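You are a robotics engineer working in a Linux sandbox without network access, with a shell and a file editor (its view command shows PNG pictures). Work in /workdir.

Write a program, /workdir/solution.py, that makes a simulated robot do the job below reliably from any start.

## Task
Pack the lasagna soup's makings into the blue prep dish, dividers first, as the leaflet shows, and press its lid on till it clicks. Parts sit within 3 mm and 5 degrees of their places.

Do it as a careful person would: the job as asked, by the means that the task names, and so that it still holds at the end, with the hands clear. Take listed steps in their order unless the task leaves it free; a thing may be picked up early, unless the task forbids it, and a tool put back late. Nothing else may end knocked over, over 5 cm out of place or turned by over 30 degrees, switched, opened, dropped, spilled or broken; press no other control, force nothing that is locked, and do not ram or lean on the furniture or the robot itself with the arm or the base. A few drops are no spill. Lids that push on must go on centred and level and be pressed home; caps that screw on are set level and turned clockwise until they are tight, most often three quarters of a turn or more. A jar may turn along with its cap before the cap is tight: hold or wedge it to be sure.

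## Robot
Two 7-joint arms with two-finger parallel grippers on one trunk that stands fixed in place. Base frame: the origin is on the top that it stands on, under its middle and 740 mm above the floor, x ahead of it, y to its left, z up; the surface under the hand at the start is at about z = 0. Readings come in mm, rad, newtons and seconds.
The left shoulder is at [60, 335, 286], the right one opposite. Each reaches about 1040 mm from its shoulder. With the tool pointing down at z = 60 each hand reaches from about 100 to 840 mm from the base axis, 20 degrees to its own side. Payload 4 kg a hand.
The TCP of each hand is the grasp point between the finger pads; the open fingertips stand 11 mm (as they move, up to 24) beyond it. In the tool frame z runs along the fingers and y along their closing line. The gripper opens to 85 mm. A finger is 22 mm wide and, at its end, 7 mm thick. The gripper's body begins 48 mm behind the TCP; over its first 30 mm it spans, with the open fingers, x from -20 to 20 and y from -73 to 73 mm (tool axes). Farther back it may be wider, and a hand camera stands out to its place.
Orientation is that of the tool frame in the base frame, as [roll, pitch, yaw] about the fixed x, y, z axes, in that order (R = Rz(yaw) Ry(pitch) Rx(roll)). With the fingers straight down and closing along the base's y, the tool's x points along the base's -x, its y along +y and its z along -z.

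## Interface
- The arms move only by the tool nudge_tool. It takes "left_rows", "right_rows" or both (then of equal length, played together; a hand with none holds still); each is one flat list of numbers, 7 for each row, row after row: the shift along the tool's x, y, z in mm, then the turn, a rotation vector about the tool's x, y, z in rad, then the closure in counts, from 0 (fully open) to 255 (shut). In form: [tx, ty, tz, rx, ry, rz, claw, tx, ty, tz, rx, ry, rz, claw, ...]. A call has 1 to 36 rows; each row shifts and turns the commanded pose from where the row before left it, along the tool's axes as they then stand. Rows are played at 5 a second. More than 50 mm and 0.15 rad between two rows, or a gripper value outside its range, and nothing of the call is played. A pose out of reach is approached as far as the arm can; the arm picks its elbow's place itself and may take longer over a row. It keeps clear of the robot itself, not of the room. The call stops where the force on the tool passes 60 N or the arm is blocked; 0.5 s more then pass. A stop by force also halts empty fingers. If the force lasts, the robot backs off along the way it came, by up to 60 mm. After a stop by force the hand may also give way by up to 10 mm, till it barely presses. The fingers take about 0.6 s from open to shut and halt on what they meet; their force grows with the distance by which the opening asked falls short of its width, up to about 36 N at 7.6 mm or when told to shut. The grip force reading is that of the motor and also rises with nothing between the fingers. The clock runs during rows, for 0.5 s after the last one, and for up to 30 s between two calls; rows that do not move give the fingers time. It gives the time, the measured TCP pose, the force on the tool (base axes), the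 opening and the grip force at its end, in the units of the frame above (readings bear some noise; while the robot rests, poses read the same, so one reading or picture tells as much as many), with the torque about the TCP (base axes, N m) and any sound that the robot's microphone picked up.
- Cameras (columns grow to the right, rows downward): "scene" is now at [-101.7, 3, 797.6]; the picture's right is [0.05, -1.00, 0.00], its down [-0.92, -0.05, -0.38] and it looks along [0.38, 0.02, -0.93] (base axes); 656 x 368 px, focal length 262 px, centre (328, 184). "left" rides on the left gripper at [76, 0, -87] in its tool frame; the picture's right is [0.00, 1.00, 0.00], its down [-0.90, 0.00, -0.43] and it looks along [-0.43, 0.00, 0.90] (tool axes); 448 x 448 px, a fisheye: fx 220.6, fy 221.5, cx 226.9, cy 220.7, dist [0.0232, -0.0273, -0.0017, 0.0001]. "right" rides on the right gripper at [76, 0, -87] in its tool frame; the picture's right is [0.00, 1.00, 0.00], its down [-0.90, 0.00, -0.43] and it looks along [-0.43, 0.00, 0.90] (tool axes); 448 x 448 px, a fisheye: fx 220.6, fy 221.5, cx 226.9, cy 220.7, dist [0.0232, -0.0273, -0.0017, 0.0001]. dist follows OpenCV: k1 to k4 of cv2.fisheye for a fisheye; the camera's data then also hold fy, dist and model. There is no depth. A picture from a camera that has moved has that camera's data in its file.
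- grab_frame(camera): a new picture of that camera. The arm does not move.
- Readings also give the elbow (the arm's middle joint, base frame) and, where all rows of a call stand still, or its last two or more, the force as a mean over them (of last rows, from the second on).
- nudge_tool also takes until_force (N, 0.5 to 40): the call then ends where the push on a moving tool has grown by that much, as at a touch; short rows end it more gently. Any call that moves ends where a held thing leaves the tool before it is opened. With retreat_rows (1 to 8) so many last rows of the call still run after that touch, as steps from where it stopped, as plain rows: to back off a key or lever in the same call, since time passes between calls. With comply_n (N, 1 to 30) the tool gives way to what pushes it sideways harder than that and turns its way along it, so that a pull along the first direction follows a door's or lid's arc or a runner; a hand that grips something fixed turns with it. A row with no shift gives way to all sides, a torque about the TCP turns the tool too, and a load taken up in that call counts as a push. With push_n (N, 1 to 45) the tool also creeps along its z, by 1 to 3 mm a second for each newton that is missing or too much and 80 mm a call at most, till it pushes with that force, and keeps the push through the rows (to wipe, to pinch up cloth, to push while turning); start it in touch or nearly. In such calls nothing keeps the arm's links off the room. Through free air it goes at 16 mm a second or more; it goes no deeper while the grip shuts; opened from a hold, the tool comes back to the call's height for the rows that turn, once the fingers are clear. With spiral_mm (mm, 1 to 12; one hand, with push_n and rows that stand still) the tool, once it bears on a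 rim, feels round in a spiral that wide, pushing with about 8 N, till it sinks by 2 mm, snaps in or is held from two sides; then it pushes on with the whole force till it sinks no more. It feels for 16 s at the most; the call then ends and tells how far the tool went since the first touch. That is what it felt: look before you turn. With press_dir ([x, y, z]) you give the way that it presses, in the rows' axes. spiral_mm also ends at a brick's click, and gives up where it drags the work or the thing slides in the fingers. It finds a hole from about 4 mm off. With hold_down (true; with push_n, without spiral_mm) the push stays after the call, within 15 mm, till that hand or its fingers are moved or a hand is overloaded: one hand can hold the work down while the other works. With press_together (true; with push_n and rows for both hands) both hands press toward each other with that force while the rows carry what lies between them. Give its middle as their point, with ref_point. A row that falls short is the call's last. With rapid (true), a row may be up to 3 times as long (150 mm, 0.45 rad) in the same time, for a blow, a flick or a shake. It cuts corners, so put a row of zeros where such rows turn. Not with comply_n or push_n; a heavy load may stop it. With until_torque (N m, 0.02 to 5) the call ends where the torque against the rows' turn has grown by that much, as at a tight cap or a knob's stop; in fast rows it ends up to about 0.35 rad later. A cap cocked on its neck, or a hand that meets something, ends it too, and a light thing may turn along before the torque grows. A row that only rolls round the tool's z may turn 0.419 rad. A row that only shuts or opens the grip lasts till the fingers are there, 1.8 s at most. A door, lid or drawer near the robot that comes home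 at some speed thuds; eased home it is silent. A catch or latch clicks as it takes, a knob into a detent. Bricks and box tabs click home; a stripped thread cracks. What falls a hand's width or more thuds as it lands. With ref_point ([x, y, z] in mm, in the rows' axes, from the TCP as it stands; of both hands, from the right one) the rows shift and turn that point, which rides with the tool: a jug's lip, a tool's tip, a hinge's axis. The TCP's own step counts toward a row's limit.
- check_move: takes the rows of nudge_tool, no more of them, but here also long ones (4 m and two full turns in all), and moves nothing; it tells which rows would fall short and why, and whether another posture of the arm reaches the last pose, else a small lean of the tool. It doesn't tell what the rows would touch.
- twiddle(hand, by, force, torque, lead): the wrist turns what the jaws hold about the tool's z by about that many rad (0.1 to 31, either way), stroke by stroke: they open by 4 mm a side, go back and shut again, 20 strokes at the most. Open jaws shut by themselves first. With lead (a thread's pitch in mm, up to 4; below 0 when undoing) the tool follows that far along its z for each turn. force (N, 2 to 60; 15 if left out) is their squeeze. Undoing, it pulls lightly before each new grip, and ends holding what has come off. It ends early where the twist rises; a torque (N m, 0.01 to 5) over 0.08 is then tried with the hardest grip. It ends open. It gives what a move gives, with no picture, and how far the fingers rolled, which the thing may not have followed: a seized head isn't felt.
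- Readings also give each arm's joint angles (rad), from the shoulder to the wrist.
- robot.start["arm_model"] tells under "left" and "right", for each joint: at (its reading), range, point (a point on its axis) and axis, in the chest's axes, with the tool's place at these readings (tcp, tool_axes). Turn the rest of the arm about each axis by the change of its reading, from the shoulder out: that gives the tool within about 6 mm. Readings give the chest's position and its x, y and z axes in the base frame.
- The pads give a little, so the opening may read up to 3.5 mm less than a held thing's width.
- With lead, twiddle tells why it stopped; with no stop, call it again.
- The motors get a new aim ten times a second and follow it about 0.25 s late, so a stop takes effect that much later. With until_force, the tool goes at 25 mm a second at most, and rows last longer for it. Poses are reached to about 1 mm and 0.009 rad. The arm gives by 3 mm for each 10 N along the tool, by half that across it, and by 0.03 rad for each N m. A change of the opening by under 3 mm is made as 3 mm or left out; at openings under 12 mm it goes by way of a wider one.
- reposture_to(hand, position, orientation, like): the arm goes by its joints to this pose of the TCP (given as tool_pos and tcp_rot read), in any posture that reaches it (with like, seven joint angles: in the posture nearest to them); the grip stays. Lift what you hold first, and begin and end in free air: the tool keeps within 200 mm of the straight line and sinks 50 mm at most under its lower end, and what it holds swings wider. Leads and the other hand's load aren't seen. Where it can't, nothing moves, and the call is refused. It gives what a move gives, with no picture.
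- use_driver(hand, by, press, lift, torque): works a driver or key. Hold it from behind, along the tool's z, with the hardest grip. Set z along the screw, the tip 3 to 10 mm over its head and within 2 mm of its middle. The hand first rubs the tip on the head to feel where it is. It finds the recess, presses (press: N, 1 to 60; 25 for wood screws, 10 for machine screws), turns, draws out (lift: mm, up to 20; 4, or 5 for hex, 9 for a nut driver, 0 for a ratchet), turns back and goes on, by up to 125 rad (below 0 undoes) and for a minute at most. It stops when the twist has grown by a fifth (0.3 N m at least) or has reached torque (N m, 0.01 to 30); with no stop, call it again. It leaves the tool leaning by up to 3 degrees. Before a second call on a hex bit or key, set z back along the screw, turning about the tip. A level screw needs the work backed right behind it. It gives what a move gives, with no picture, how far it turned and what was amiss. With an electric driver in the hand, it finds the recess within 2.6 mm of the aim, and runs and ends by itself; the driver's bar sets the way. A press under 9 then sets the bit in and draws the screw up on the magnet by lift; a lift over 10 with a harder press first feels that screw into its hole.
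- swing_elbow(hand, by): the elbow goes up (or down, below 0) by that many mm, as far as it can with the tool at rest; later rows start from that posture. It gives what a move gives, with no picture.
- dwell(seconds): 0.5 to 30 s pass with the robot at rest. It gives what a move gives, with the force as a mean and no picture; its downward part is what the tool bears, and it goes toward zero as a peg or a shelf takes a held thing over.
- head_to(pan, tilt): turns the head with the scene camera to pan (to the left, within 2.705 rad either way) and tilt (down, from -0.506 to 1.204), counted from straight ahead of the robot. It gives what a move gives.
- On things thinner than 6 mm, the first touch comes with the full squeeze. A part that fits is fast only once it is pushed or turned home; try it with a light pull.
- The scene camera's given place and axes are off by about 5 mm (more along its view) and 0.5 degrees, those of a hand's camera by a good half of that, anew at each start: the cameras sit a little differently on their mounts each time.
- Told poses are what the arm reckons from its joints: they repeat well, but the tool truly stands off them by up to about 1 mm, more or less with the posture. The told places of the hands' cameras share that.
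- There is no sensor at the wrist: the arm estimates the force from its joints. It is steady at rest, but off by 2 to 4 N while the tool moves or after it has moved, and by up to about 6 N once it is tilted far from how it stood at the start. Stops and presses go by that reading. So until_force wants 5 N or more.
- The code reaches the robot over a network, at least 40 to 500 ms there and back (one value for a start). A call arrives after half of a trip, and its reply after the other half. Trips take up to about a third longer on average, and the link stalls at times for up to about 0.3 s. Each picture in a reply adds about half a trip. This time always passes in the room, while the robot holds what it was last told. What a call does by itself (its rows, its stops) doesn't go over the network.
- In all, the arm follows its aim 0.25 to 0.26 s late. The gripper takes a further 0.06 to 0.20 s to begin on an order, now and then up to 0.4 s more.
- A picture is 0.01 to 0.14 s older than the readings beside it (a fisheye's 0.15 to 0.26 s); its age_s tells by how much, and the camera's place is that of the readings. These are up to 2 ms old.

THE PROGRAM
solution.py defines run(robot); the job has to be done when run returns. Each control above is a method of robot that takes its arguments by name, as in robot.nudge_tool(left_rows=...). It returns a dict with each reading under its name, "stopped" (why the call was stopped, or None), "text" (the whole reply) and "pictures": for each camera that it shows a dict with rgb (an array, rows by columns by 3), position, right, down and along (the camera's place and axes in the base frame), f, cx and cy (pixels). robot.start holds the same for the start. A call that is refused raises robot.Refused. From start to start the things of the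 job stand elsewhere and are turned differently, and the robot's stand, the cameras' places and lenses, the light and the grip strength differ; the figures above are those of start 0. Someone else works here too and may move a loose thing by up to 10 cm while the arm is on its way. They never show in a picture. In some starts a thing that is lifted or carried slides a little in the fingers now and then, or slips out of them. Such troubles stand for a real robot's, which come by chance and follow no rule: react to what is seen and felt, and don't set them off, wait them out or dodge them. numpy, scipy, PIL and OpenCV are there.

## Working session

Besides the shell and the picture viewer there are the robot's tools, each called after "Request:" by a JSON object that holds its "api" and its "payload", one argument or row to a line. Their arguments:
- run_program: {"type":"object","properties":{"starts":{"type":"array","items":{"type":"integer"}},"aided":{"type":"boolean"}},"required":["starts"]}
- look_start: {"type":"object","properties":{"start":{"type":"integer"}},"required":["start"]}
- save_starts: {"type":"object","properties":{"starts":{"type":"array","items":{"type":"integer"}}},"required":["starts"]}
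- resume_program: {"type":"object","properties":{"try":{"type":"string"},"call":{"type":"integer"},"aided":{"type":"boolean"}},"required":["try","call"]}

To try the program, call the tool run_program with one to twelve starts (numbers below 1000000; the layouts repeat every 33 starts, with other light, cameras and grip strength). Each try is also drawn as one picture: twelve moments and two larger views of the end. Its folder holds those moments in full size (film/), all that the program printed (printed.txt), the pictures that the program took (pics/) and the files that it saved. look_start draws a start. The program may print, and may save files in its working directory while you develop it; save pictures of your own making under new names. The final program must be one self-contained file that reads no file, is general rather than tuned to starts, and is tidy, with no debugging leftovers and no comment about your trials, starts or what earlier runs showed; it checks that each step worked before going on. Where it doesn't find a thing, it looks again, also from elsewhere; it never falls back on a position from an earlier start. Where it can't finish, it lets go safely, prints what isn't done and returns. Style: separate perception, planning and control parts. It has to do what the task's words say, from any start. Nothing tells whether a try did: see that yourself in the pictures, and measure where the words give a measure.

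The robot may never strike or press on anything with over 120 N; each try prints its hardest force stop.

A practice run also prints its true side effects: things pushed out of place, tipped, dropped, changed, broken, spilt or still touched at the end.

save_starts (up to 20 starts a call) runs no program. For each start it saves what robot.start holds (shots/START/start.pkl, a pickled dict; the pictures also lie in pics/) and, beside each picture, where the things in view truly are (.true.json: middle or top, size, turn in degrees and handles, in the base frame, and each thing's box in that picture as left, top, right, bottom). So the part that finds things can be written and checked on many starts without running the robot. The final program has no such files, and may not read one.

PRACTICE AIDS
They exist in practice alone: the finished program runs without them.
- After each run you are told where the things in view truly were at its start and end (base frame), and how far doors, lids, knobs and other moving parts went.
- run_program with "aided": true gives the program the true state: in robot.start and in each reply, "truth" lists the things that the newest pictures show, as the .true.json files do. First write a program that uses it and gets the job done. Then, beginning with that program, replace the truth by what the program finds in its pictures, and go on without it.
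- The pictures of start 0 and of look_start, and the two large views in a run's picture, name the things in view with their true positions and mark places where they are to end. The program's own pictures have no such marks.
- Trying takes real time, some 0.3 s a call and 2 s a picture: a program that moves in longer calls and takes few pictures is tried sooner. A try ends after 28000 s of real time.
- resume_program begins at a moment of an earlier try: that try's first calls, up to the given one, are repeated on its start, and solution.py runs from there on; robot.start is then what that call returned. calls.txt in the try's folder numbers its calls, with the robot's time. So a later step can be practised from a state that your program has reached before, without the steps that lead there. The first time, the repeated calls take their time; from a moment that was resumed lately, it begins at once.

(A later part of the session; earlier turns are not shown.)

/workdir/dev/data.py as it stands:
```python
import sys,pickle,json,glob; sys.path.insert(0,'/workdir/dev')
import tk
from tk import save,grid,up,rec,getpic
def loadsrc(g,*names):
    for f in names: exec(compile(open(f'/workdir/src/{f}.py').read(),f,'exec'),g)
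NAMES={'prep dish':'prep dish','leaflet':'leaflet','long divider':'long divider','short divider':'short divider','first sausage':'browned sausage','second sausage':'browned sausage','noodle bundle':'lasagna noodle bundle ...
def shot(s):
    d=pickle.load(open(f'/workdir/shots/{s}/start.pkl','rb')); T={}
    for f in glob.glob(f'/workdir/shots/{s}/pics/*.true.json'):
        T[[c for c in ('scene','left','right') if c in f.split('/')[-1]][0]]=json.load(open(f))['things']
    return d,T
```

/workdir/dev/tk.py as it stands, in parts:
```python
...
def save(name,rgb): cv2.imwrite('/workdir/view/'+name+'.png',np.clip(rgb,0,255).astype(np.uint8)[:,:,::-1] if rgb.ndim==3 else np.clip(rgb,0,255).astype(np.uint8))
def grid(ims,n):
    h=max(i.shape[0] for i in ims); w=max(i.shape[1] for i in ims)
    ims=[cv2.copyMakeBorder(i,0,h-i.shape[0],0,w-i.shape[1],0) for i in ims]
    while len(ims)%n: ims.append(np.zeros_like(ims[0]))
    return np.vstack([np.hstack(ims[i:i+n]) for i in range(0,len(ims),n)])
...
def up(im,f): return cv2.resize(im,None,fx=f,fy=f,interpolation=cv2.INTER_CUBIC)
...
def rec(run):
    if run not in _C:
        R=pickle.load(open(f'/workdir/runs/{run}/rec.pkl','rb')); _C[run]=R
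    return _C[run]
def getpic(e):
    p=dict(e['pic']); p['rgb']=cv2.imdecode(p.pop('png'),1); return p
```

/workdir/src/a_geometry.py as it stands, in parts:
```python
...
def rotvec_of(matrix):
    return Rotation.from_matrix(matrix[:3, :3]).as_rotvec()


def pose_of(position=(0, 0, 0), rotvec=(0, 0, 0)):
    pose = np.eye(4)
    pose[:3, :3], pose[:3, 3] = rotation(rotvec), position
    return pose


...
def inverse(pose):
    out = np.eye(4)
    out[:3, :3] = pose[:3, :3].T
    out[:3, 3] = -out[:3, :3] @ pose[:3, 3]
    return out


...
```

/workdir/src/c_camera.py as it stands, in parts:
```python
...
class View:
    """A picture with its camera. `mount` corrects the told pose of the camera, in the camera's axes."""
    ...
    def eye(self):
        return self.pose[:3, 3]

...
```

```bash
cd /workdir; cat dev/stub.py; cat dev/dishcal.py; cat dev/trace.py; cat dev/mk.sh; cat dev/xlib.py
```

```text
# ---------------- development stand-in for perception
class Eyes:
    def __init__(s,body,kit,pics): s.body,s.kit=body,kit; s.first_views=[]
    def look(s,camera):
        v=View(camera,s.body.picture(camera)); v.truth=REC.truth; v.index=len(REC.pics)-1; v.tool=s.body.tool(camera) if camera in HANDS else None; return v
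    def ev(s,kind,thing,view,**kw): REC.events.append(dict(kind=kind,name=thing.name,pic=view.index,**kw))
    def near(s,thing,view,guess):
        c=true_poses(view.truth,thing)
        if not c: return None,None
        return min(c,key=lambda p:np.linalg.norm(p[0][:2,3]-guess[:2,3]))
    def search(s,things,views):
        ok=True
        for t in things:
            c=[p for v in views for p in true_poses(v.truth,t)]
            for v in views: s.ev('search',t,v)
            if t.shape=='sausage':
                o=[u for u in s.kit.parts if u.shape=='sausage' and u is not t][0]
                c=[p for p in c if o.pose is None or np.linalg.norm(p[0][:2,3]-o.pose[:2,3])>14]
            if c and c[0][1]['tilt']>10: print('   stub: tipped',c[0][1]); raise Unfinished('tipped')
            if c: s.set(t,at_height(c[0][0],t.rest if c[0][0][2,3]>2 else 0))
            else: ok=False
        return ok
    def set(s,t,p):
        if t is s.kit.dish and t.pose is not None: s.kit.shift_dish(p)
        else: t.pose=p
    def follow(s,thing,view,load=None):
        s.ev('follow',thing,view,guess=thing.pose)
        p,t=s.near(thing,view,thing.pose)
        if p is None: return False
        if t['tilt']>10: print('   stub: tipped',t); raise Unfinished('tipped')
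        if apart(p,thing.pose)[0]>3: print('   MOVED',thing.name,thing.pose[:3,3],p[:3,3],'call',len(REC.calls))
        s.set(thing,p); return True
    def orient(s,thing,view): s.ev('orient',thing,view,guess=thing.pose); return True
    def measure(s,thing,view,guess):
        s.ev('measure',thing,view,guess=guess); p,t=s.near(thing,view,guess)
        if p is not None and apart(p,guess)[0]>3: print('   MOVED at grasp',thing.name,guess[:3,3],p[:3,3],'call',len(REC.calls))
        return None if p is None else thing.nearest_alike(p,guess)
    def measure_in_dish(s,thing,view):
        g=s.kit.goal(thing); s.ev('in_dish',thing,view,guess=g); p,t=s.near(thing,view,g); return p
    def measure_grip(s,part,view,grip):
        s.ev('grip',part,view,grip=grip); g=view.tool@inverse(grip); p,t=s.near(part,view,g)
        if p is None: print('   stub: held thing not in truth'); return grip
        p=part.nearest_alike(p,g); d=(inverse(g)@p)[:3,3]
        if np.linalg.norm(d)>1.8 or t['tilt']>1 or apart(p,g)[1]>.03: print('   SLID',part.name,d,'tilt',t['tilt'],'ang',round(np.degrees(apart(p,g)[1]),1),'call',len(REC.calls)); return inverse(p)@view.tool
        return grip
import sys
exec(open('../src/a_geometry.py').read()); exec(open('../src/c_camera.py').read())
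from tk import load,pic,save,up,grid
from scipy.optimize import least_squares
def blue(c): return (c[...,2]-c[...,0])/(c[...,2]+c[...,0]+20)
def dish_pts(hx=110,hy=80,rc=6,rr=2.5,H=58,inset=0):
    P=[ring_points(hx-inset,hy-inset,rc,0)]
    for a in np.linspace(0,np.pi/2,6):
        d=rr*(1-np.cos(a)); P.append(ring_points(hx-d,hy-d,max(rc-d,.5),H-rr+rr*np.sin(a)))
    return np.vstack(P)
L=load('006_start0')
grip=[Solid(box_points((-12,12),(s*41,s*57),(-30,13))) for s in (1,-1)]+[Solid(box_points((-20,20),(-75,75),(-120,-24)))]
mount0=np.eye(4); a=0.445; mount0[:3,:3]=np.column_stack([[0,1,0],[-np.cos(a),0,-np.sin(a)],[-np.sin(a),0,np.cos(a)]]); mount0[:3,3]=[76,0,-87]
V=[]
for n,r in L[:10]:
    v=View('right',pic(r)); T=v.told@inverse(mount0); v.blockers=[g.at(T) for g in grip]; V.append(v)
def place(p): return flat_pose(p[0],p[1],0,p[2]),pose_of(p[3:6],p[6:9])
class D:
    def __init__(s,**k): s.P=dish_pts(**k)
    def edges(s,view,pose,reach,blockers):
        eye=moved(inverse(pose),view.eye); pts,d=resample(silhouette(s.P,eye),3)
        ok=view.sees(moved(pose,pts),4)&(pts[:,2]>50)
        return find_edges(view,pose,pts[ok],d[ok],blue,0.05,reach),ok.mean()
p0=[432,-75,np.radians(-76),0,0,0,0,0,0]; pr=[10,10,.1,3,3,3,.01,.01,.01]
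np.set_printoptions(precision=3,suppress=True,linewidth=150)
for k in (dict(),dict(rr=1.5),dict(rr=3.5),dict(rr=2,rc=8),dict(rr=2,rc=4),dict(rr=2.5,hx=109.7,hy=79.7),dict(rr=2.5,hx=110.3,hy=80.3)):
    d=D(**k); f=fit_outlines([(v,d,place,()) for v in V],p0,pr,(14,8,5,3,2,2))
    rs=[]
    for v in V:
        e,_=d.edges(v,place(f.params)[0],2,()); m=((v.project(moved(place(f.params)[0],e.points))-e.found)*e.normals).sum(1)[e.weights>0]; rs.append((np.median(m),1.48*np.median(abs(m))))
    print(k,f.params,np.degrees(f.params[2]),np.array(rs).mean(0))
d=D(); f=fit_outlines([(v,d,place,()) for v in V],p0,pr,(14,8,5,3,2,2)); print(f)
for v in V:
    M=place(f.params)[1]
    g=fit_outlines([(v,d,lambda p:(flat_pose(p[0],p[1],p[3],p[2]),M),())],[*f.params[:3],0],[10,10,.1,5],(3,2,2)); print(g.params-[*f.params[:3],0],g.spread,g.support,v.eye)
import pickle; pickle.dump(f.params,open('cal006.pkl','wb'))
out=[]
for i in (0,7):
    v=V[i]; pose=place(f.params)[0]; v.mount=place(f.params)[1]
    e,_=d.edges(v,pose,3,()); im=up(255*(v.rgb/255)**.7,4).clip(0,255).astype(np.uint8).copy()
    for a,b,w in zip(v.project(moved(pose,e.points)),e.found,e.weights):
        cv2.circle(im,tuple(np.int32((a+.5)*4-.5)),1,(255,0,0),-1)
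        if w>0: cv2.circle(im,tuple(np.int32((b+.5)*4-.5)),1,(0,255,0),-1)
    out.append(im[300:1300,400:1450])
save('a',grid(out,2))
import pickle,sys,numpy as np
from scipy.spatial.transform import Rotation as Rot
np.set_printoptions(precision=1,suppress=True,linewidth=200)
R=pickle.load(open(f'/workdir/runs/{sys.argv[1]}/rec.pkl','rb')); name=sys.argv[2]; a,b=int(sys.argv[3]),int(sys.argv[4])
h='left'
for i,(n,kw,r) in enumerate(R['calls']):
    if 'left_rows' in kw or kw.get('hand')=='left': h='left'
    if 'right_rows' in kw or kw.get('hand')=='right': h='right'
    if a<=i+1<=b and h+'_tool_pos' in r:
        Rm=Rot.from_euler('xyz',r[h+'_tcp_rot']).as_matrix(); p=np.array(r[h+'_tool_pos'])
        s=[(t['centre'],'rel',(Rm.T@(t['centre']-p)).round(1).tolist(),t['yaw'],t.get('tilt')) for t in r.get('truth',[]) if name in t['name']]
        print(i+1,n[:5],r['time_s'],h[0],p,'lean',round(np.degrees(np.arccos(-Rm[2,2]))),'gap',r[h+'_finger_gap'],r[h+'_gripper_force'],'F',r[h+'_contact_force'],(r.get('stopped') or '')[:70],r.get('heard',''),*s[:2])
#!/bin/bash
cd /workdir; cat src/a_geometry.py src/c_camera.py src/e_arm.py dev/xlib.py dev/$1.py > solution.py
import pickle
np.set_printoptions(precision=2,suppress=True,linewidth=170)
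def dark(c): return -np.log(c.mean(-1)+8)
def tipz(g): return 11+np.sqrt(57.5**2-(37-(85-g)/2)**2)-44
def down(yaw,pitch=0,roll=0): return pose_of((0,0,0),Z*yaw)@pose_of((0,0,0),X*roll)@pose_of((0,0,0),-Y*pitch)@np.diag([-1.,1,-1,1])
def P(x,y,z,yaw=0,pitch=0,roll=0): return shifted(down(yaw,pitch,roll),(x,y,z))
class B:
    def __init__(s,robot):
        s.robot=robot; s.r=robot.start; s.log=[]; s.T={}; s.truth(robot.start); s.trace=[]
        s.r=s.r if 'left_tool_pos' in s.r else robot.dwell(seconds=0.5); s.aim={h:s.tool(h) for h in ('left','right')}; s.claw={h:255-3*min(s.r[h+'_finger_gap'],85) for h in s.aim}
    def truth(s,r):
        seen={}
        for t in r.get('truth',[]):
            n=t['name']; seen[n]=seen.get(n,0)+1
            s.T[n+('2' if seen[n]>1 else '')]=t
    def tp(s,n): t=s.T[n]; return flat_pose(*t['centre'],np.radians(t['yaw']))
    def show(s,*names):
        D=inverse(at_height(s.tp('prep dish'),0))
        for n in names:
            t=s.T[n]; print('   TRUTH',n,t['centre'],t['yaw'],'tilt',t['tilt'],t['foot_top_z'],'in dish',moved(D,t['centre']).round(1),t['yaw']-s.T['prep dish']['yaw'])
    def tool(s,h): 
        T=np.eye(4); T[:3,:3]=Rotation.from_euler('xyz',s.r[h+'_tcp_rot']).as_matrix(); T[:3,3]=s.r[h+'_tool_pos']; return T
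    def go(s,h,T,gap=None,step=40,still=1,tag='',turn=None,quiet=False,**kw):
        if gap is not None: s.claw[h]=float(np.clip(255-3*gap,0,255))
        A=s.aim[h]; rv=rotvec_of(A[:3,:3].T@T[:3,:3]); d=T[:3,3]-A[:3,3]
        if turn is not None and np.sign((A[:3,:3]@rv)[2])!=turn: rv=rv*(1-2*np.pi/np.linalg.norm(rv))
        n=max(1,int(np.ceil(np.linalg.norm(d)/step)),int(np.ceil(np.linalg.norm(rv)/.14))); rows=[]; R=A[:3,:3]
        for i in range(n): rows.append([*(R.T@d/n),*(rv/n),s.claw[h]]); R=R@rotation(rv/n)
        rows+=[[0]*6+[s.claw[h]]]*still
        while rows:
            s.r=s.robot.nudge_tool(**{h+'_rows':[float(x) for r in rows[:36] for x in r]},**kw); rows=rows[36:]
        s.truth(s.r); M=s.tool(h); s.aim[h]=T
        if s.r['stopped'] or 'push_n' in kw or 'comply_n' in kw or apart(M,T)[0]>8: s.aim[h]=M
        s.trace.append({k:v for k,v in s.r.items() if k not in('truth','text','pictures')})
        extra={k:v for k,v in s.r.items() if not k.startswith(('left_','right_','chest','head','truth','text','pict','time','stopped')) and 'allow' not in k}
        if not quiet: print(tag,h[0],M[:3,3].round(1),'err',(M[:3,3]-T[:3,3]).round(1),np.round(rotvec_of(M[:3,:3]@T[:3,:3].T)*1000).astype(int),'F',s.r[h+'_contact_force'],'gap',s.r[h+'_finger_gap'],s.r[h+'_gripper_force'],s.r['stopped'] or '',extra or '')
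    def by(s,h,d,**kw): s.go(h,shifted(s.aim[h],d),**kw)
    def grip(s,h,gap,**kw): s.go(h,s.aim[h],gap=gap,still=3,**kw)
    def snap(s,c,name=''):
        r=s.robot.grab_frame(camera=c); s.truth(r); r['state']={k:v for k,v in s.r.items() if k not in('truth','text','pictures')}; s.log.append((name,r)); return r
    def save(s): pickle.dump(s.log,open('log.pkl','wb')); pickle.dump(s.trace,open('trace.pkl','wb'))
WIN={'left':(-0.6,5.4),'right':(-5.4,0.6)}
def yawin(h,T):
    lo=WIN[h][0]; return (yaw_of(T)-lo)%(2*np.pi)+lo
def fly(b,h,T,**kw):
    d=yawin(h,T)-yawin(h,b.aim[h]); b.go(h,T,turn=np.sign(d) if abs(d)>2 else None,**kw)
def arms(r):
    chest=pose_of(r['chest position'],rotvec_of(np.array(r['chest axes']).T))
    return {h:Arm(r['arm_model'][h],chest) for h in HANDS}
def rep(b,h,T,tw=0.,tag='rep',quiet=False):
    A=b.arms[h]
    for t in (tw,tw+.5,tw-.5):
        q,ok=A.solve(T[None],np.array([t]))
        if ok[0] and A.play(q)[0]>.08: break
    q0=np.array(b.r[h+'_joint angles']); t0=b.r['time_s']
    try: b.r=b.robot.reposture_to(hand=h,position=[float(x) for x in T[:3,3]],orientation=[float(x) for x in Rotation.from_matrix(T[:3,:3]).as_euler('xyz')],like=[float(x) for x in q[0]])
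    except b.robot.Refused as e: print(tag,'REFUSED',ok,q0,q[0],e); return False
    b.truth(b.r); M=b.tool(h); b.aim[h]=T
    extra={k:v for k,v in b.r.items() if not k.startswith(('left_','right_','chest','head','truth','text','pict','time','stopped')) and 'allow' not in k}
    if not quiet: print(tag,h[0],ok,'q',q[0],'dq',np.array(b.r[h+'_joint angles'])-q[0],'max move',abs(q[0]-q0).max().round(2),'dt',round(b.r['time_s']-t0,1),'err',(M-T)[:3,3],b.r['stopped'] or '',extra or '')
    return True
```

```bash
cd /workdir; cat dev/tk.py; cd dev; cat > v1.py <<'E'
from data import *
import numpy as np,cv2
R=rec('018_start0')
print(len(R['pics']))
for e in R['events']:
    p=R['pics'][e['pic']]
    print(e['pic'],p['camera'],e['kind'],e['name'],end=' | ')
ims=[getpic(p)['rgb'] if isinstance(getpic(p),dict) else getpic(p) for p in R['pics']]
save('a',grid([i for i in ims if i.shape[0]==448][:20],5))
save('b',up(ims[0],2))
E
python v1.py
```

```text
import numpy as np, cv2, pickle
from scipy.spatial.transform import Rotation as Rot
def proj(p,X):
    X=np.asarray(X,float); d=X-p['position']
    x,y,z=d@p['right'],d@p['down'],d@p['along']
    if p.get('model')=='fisheye':
        r=np.hypot(x,y); th=np.arctan2(r,z); k=p['dist']; t2=th*th
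        s=th*(1+t2*(k[0]+t2*(k[1]+t2*(k[2]+t2*k[3]))))/np.maximum(r,1e-9)
        return np.stack([p['cx']+p['f']*x*s,p['cy']+p['fy']*y*s],-1)
    return np.stack([p['cx']+p['f']*x/z,p['cy']+p['f']*y/z],-1)
def ray(p,uv):
    uv=np.asarray(uv,float)
    x=(uv[...,0]-p['cx'])/p['f']; y=(uv[...,1]-p['cy'])/p.get('fy',p['f'])
    if p.get('model')=='fisheye':
        rd=np.hypot(x,y); th=rd.copy(); k=p['dist']
        for _ in range(12):
            t2=th*th; th=rd/(1+t2*(k[0]+t2*(k[1]+t2*(k[2]+t2*k[3]))))
        s=np.sin(th)/np.maximum(rd,1e-9); x,y,z=x*s,y*s,np.cos(th)
    else: z=np.ones_like(x)
    d=x[...,None]*p['right']+y[...,None]*p['down']+z[...,None]*p['along']
    return d/np.linalg.norm(d,axis=-1,keepdims=True)
def rect(p,o,eu,ev,ur,vr,res):
    u=np.arange(ur[0],ur[1]+1e-6,res); v=np.arange(vr[1],vr[0]-1e-6,-res)
    U,V=np.meshgrid(u,v); X=np.asarray(o)+U[...,None]*np.asarray(eu)+V[...,None]*np.asarray(ev)
    q=proj(p,X).astype(np.float32)
    return cv2.remap(p['rgb'],q[...,0],q[...,1],cv2.INTER_CUBIC)
def save(name,rgb): cv2.imwrite('/workdir/view/'+name+'.png',np.clip(rgb,0,255).astype(np.uint8)[:,:,::-1] if rgb.ndim==3 else np.clip(rgb,0,255).astype(np.uint8))
def grid(ims,n):
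    h=max(i.shape[0] for i in ims); w=max(i.shape[1] for i in ims)
    ims=[cv2.copyMakeBorder(i,0,h-i.shape[0],0,w-i.shape[1],0) for i in ims]
    while len(ims)%n: ims.append(np.zeros_like(ims[0]))
    return np.vstack([np.hstack(ims[i:i+n]) for i in range(0,len(ims),n)])
def load(run):
    L=pickle.load(open(f'/workdir/runs/{run}/log.pkl','rb'))
    return L
def pic(r): return list(r['pictures'].values())[0]
def up(im,f): return cv2.resize(im,None,fx=f,fy=f,interpolation=cv2.INTER_CUBIC)
_C={}
def rec(run):
    if run not in _C:
        R=pickle.load(open(f'/workdir/runs/{run}/rec.pkl','rb')); _C[run]=R
    return _C[run]
def getpic(e):
    p=dict(e['pic']); p['rgb']=cv2.imdecode(p.pop('png'),1); return p
44
0 scene search prep dish | 0 scene search leaflet | 0 scene search long divider | 0 scene search short divider | 0 scene search first sausage | 0 scene search second sausage | 0 scene search noodle bundle | 0 scene search onion tub | 0 scene search spinach tub | 0 scene search lid | 1 right search leaflet | 2 right follow prep dish | 2 right orient prep dish | 3 left follow long divider | 3 left orient long divider | 4 left measure long divider | 5 left grip long divider | 5 left follow prep dish | 6 left grip long divider | 6 left follow prep dish | 7 left follow prep dish | 7 left in_dish long divider | 8 left follow short divider | 8 left orient short divider | 9 left measure short divider | 10 left grip short divider | 10 left follow prep dish | 11 left grip short divider | 11 left follow prep dish | 12 left follow prep dish | 12 left in_dish short divider | 13 left follow first sausage | 13 left orient first sausage | 14 left measure first sausage | 15 left grip first sausage | 15 left follow prep dish | 16 left grip first sausage | 16 left follow prep dish |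 17 left follow prep dish | 17 left in_dish first sausage | 18 left follow second sausage | 18 left orient second sausage | 19 left measure second sausage | 20 left grip second sausage | 20 left follow prep dish | 21 left grip second sausage | 21 left follow prep dish | 22 left follow prep dish | 22 left in_dish second sausage | 23 right follow noodle bundle | 23 right orient noodle bundle | 24 right measure noodle bundle | 25 right grip noodle bundle | 25 right follow prep dish | 26 right grip noodle bundle | 26 right follow prep dish | 27 right follow prep dish | 27 right in_dish noodle bundle | 28 right follow onion tub | 28 right orient onion tub | 29 right measure onion tub | 30 right grip onion tub | 30 right follow prep dish | 31 right grip onion tub | 31 right follow prep dish | 32 right follow prep dish | 32 right in_dish onion tub | 33 right follow spinach tub | 33 right orient spinach tub | 34 right measure spinach tub | 35 right grip spinach tub | 35 right follow prep dish | 36 right grip spinach tub | 36 right follow prep dish | 37 right follow prep dish | 37 right in_dish spinach tub | 38 right follow prep dish | 38 right orient prep dish | 38 right follow prep dish | 38 right in_dish long divider | 38 right follow prep dish | 38 right in_dish short divider | 38 right follow prep dish | 38 right in_dish first sausage | 38 right follow prep dish | 38 right in_dish second sausage | 38 right follow prep dish | 38 right in_dish noodle bundle | 38 right follow prep dish | 38 right in_dish onion tub | 38 right follow prep dish | 38 right in_dish spinach tub | 39 right follow lid | 39 right orient lid | 40 right measure lid | 41 right grip lid | 41 right follow prep dish | 42 right grip lid | 42 right follow prep dish | 43 right follow prep dish | 43 right in_dish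 lid | 
```

View /workdir/view/a.png

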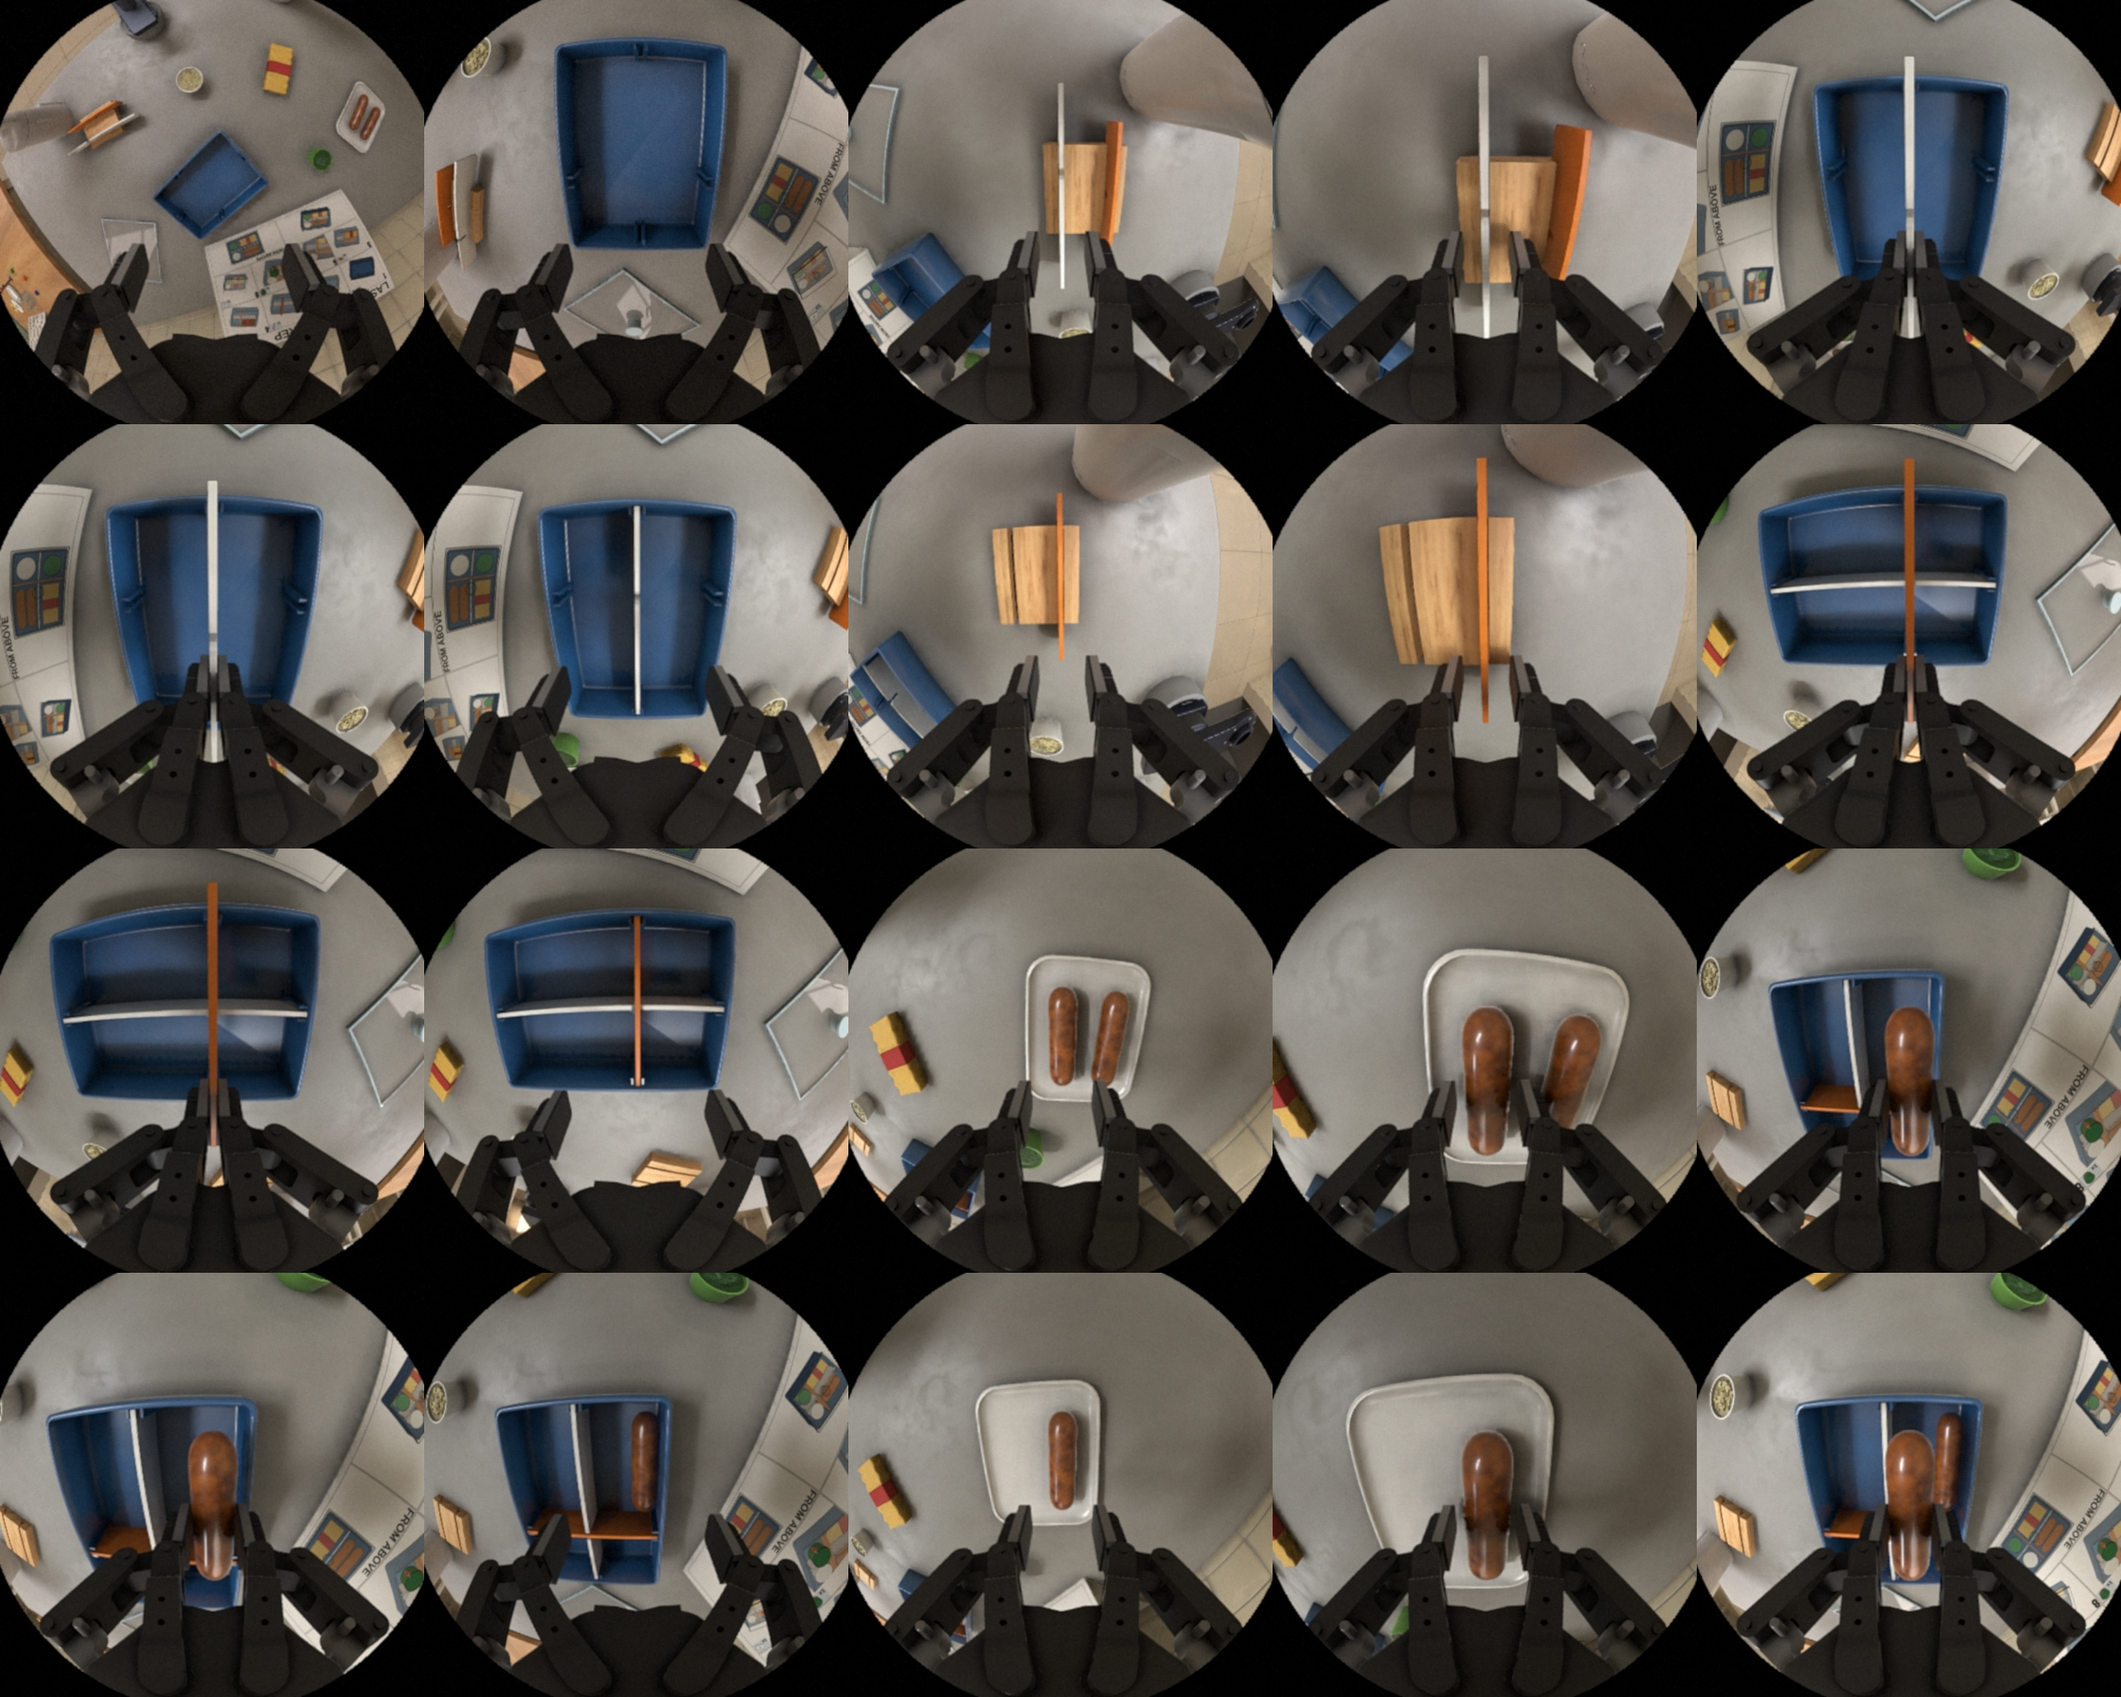

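View /workdir/view/b.png

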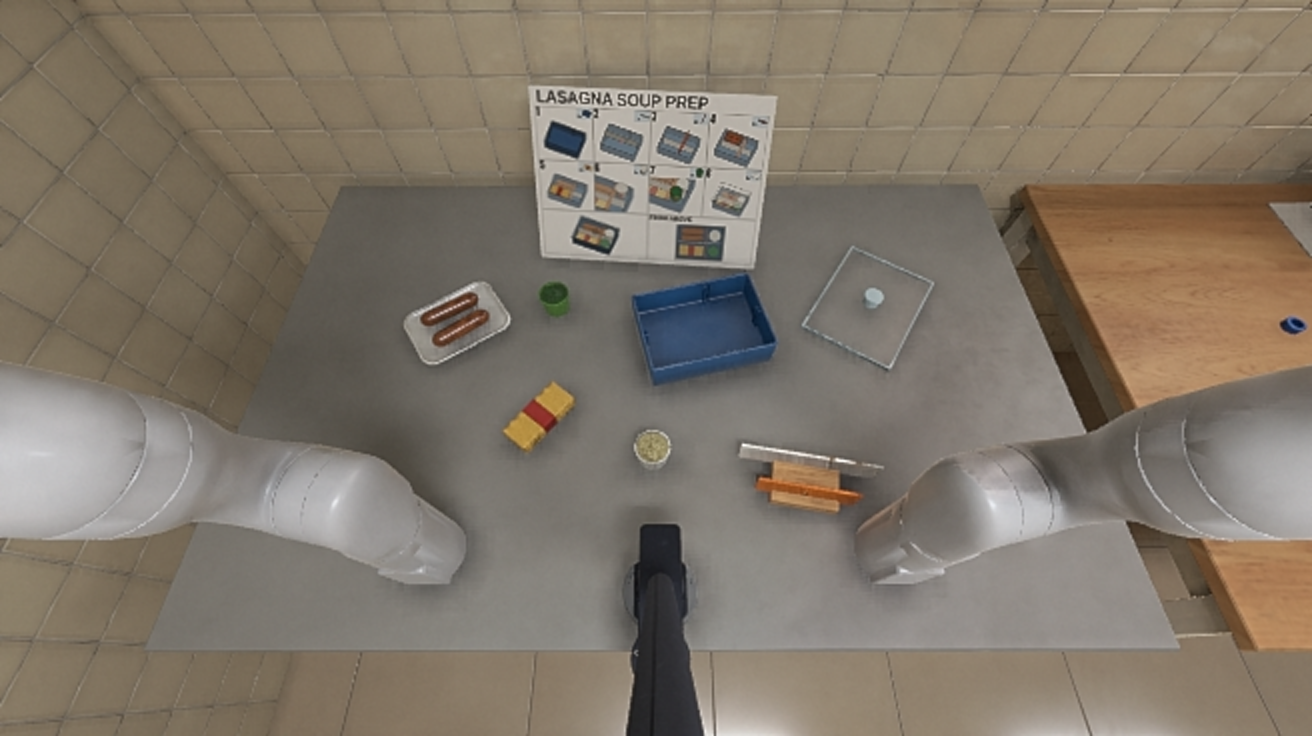

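```bash
cd /workdir/dev; cat > v1.py <<'E'
from data import *
import numpy as np,cv2
R=rec('018_start0')
ims=[getpic(p)['rgb'] for p in R['pics']]
save('a',grid([ims[i] for i in (22,23,24,25,26,27,28,29,30,31,32,33,34,36,38,39,40,41,42,43)],5))
E
python v1.py
```

```text
(no output)
```

View /workdir/view/a.png

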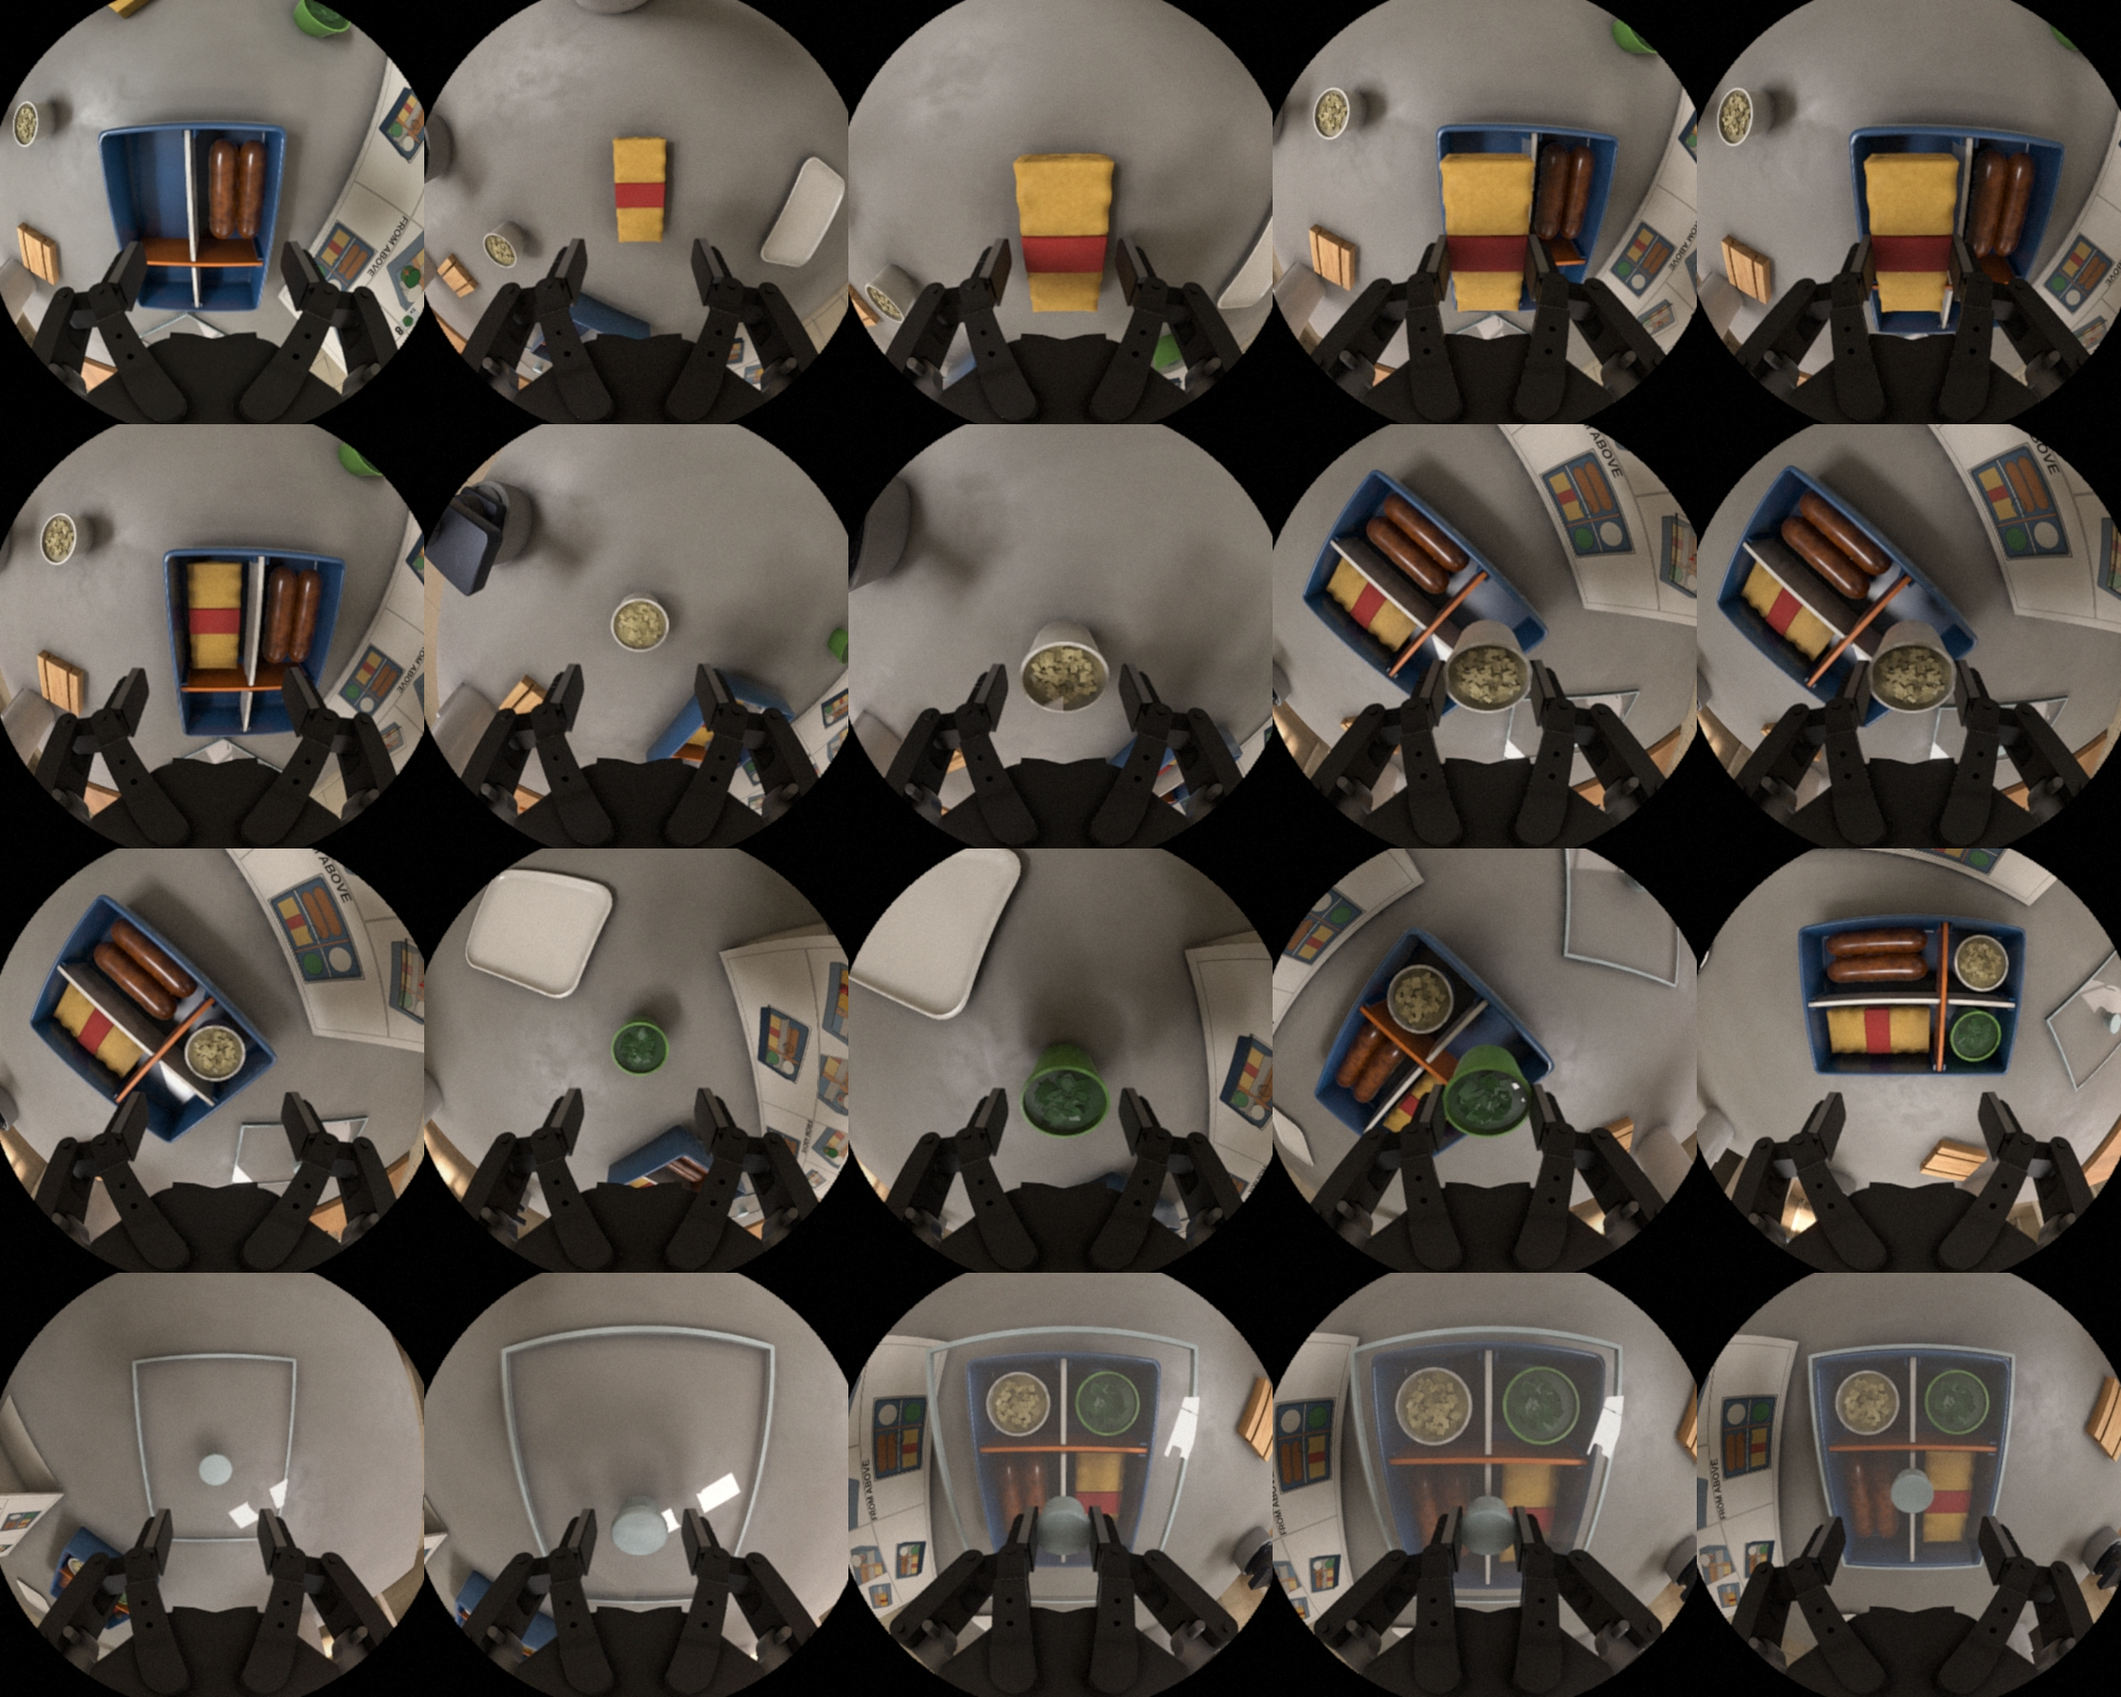

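```bash
cd /workdir/dev; cat > v2.py <<'E'
from data import *
loadsrc(globals(),'a_geometry','b_things','c_camera')
np.set_printoptions(precision=2,suppress=True,linewidth=170)
for run in ('018_start0','024_start101'):
    R=rec(run)
    print([k for k in R['calls'][R['pics'][3]['call']-1][2]])
    for i,p in enumerate(R['pics'][:24]):
        h=p['camera']
        if h=='scene': continue
        r=p['readings']; T=pose_of(r[h+'_tool_pos'],Rotation.from_euler('xyz',r[h+'_tcp_rot']).as_rotvec())
        v=View(h,getpic(p)); M=inverse(T)@v.told
        a=0.445; m=np.eye(4); m[:3,:3]=np.column_stack([[0,1,0],[-np.cos(a),0,-np.sin(a)],[-np.sin(a),0,np.cos(a)]])
        print(i,h,M[:3,3],rotvec_of(M[:3,:3]@m[:3,:3].T)*1000,R['calls'][p['call']-2][0],p['pic'].get('age_s'),r[h+'_finger_gap'])
E
python v2.py
```

```text
['stopped', 'taken', 'truth']
1 right [ 74.97  -0.02 -88.23] [-1.44 -0.85 -1.4 ] dwell 0.16 85.1
2 right [ 75.59   1.02 -87.45] [-1.11  0.22 -1.  ] dwell 0.174 85.1
3 left [ 74.8   -0.01 -86.85] [ 1.11  0.5  -0.3 ] dwell 0.226 29.6
4 left [ 74.45  -0.4  -86.75] [ 1.32  0.39 -2.25] nudge_tool 0.228 29.6
5 left [ 74.58  -0.5  -86.75] [ 0.92  1.82 -1.77] dwell 0.218 4.0
6 left [ 74.89  -0.52 -87.05] [ 0.98  1.76 -1.54] dwell 0.215 4.0
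7 left [ 74.92  -0.85 -87.05] [ 1.46  0.74 -0.83] nudge_tool 0.227 85.1
8 left [ 74.68  -0.06 -86.85] [ 1.09  1.54 -0.66] dwell 0.214 30.4
9 left [ 74.78  -0.07 -87.15] [ 0.9   1.2  -0.37] nudge_tool 0.232 30.4
10 left [ 76.83  -1.31 -86.95] [-0.75  1.15 -1.29] dwell 0.227 4.0
11 left [ 76.93  -1.28 -86.85] [-0.82  1.28 -1.03] dwell 0.211 4.0
12 left [ 76.9   -1.45 -87.  ] [-0.99  2.37 -0.99] nudge_tool 0.239 84.7
13 left [ 77.55   1.22 -86.8 ] [-2.09 -0.57  0.7 ] dwell 0.232 39.1
14 left [ 77.34   1.12 -87.02] [-1.85 -1.38  0.69] nudge_tool 0.232 39.1
15 left [ 77.8    0.65 -86.66] [-2.42 -0.92 -0.48] dwell 0.222 27.6
16 left [ 77.7    0.55 -86.76] [-2.21 -0.81 -1.  ] dwell 0.238 27.6
17 left [ 77.62   0.55 -86.64] [-2.22 -0.83 -1.16] nudge_tool 0.211 85.1
18 left [ 77.45   1.28 -86.78] [ 0.09 -2.39 -0.71] dwell 0.229 39.5
19 left [ 77.56   0.94 -86.58] [-1.82 -2.01 -0.55] nudge_tool 0.225 39.5
20 left [ 77.8    0.74 -86.86] [-1.3  -0.35 -0.51] dwell 0.219 27.6
21 left [ 77.56   0.48 -86.66] [-1.33 -0.33 -0.39] dwell 0.238 27.6
22 left [ 77.95   0.57 -86.76] [-1.6  -0.11 -0.67] nudge_tool 0.217 85.1
23 right [ 75.36   0.19 -87.75] [-1.22 -2.58  0.04] dwell 0.186 68.0
['stopped', 'taken', 'truth']
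1 right [ 75.22   0.3  -87.95] [1.18 1.38 0.3 ] dwell 0.239 85.2
2 right [ 75.39   0.08 -88.2 ] [-0.09  1.14 -0.01] dwell 0.22 85.2
3 left [ 74.59   0.58 -86.55] [-0.02  0.11 -0.1 ] dwell 0.152 29.5
4 left [ 74.64   0.28 -86.55] [-0.51 -0.74 -0.35] nudge_tool 0.17 29.5
5 left [ 75.8   -1.39 -86.65] [1.13 1.07 1.42] dwell 0.154 4.0
6 left [ 75.8   -1.39 -87.05] [0.99 0.98 1.64] dwell 0.17 4.0
7 left [ 75.8   -1.63 -86.65] [0.13 0.31 0.08] nudge_tool 0.155 85.2
8 left [ 74.41   0.21 -86.73] [ 0.39 -0.17  0.89] dwell 0.182 30.4
9 left [ 74.66   0.61 -86.88] [0.55 1.54 0.17] nudge_tool 0.179 30.4
10 left [ 74.44   0.49 -86.7 ] [-0.2   0.88  0.88] dwell 0.158 4.0
11 left [ 74.74   0.4  -86.8 ] [0.14 1.2  0.76] dwell 0.178 4.0
12 left [ 74.94   0.26 -87.28] [-1.31 -0.28  0.35] nudge_tool 0.153 85.2
13 left [ 77.89  -0.43 -86.63] [-0.93  0.22  1.28] dwell 0.175 39.1
14 left [ 77.59  -0.54 -86.83] [-0.27 -0.08  1.41] nudge_tool 0.178 39.1
15 left [ 75.64  -1.4  -86.92] [-0.14 -0.09  0.85] dwell 0.185 24.0
16 left [ 75.77  -1.61 -86.52] [0.68 0.13 1.1 ] dwell 0.158 24.0
17 left [ 75.87  -1.71 -86.51] [ 0.31 -1.16  0.91] dwell 0.167 24.0
18 left [ 75.76  -1.43 -86.51] [-0.2  -0.24 -0.31] dwell 0.176 24.0
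19 left [ 75.47  -1.61 -86.39] [ 0.04  0.47 -0.04] dwell 0.182 24.0
20 left [ 75.78  -1.19 -86.48] [0.96 0.81 0.74] dwell 0.167 24.0
21 left [ 75.87  -1.65 -86.54] [-0.52  0.39  0.75] dwell 0.178 24.0
22 left [ 77.76  -0.55 -86.96] [-0.71  0.64 -0.13] dwell 0.183 39.1
23 left [ 77.68  -0.86 -86.96] [-0.07  0.62  0.49] nudge_tool 0.161 39.1
```

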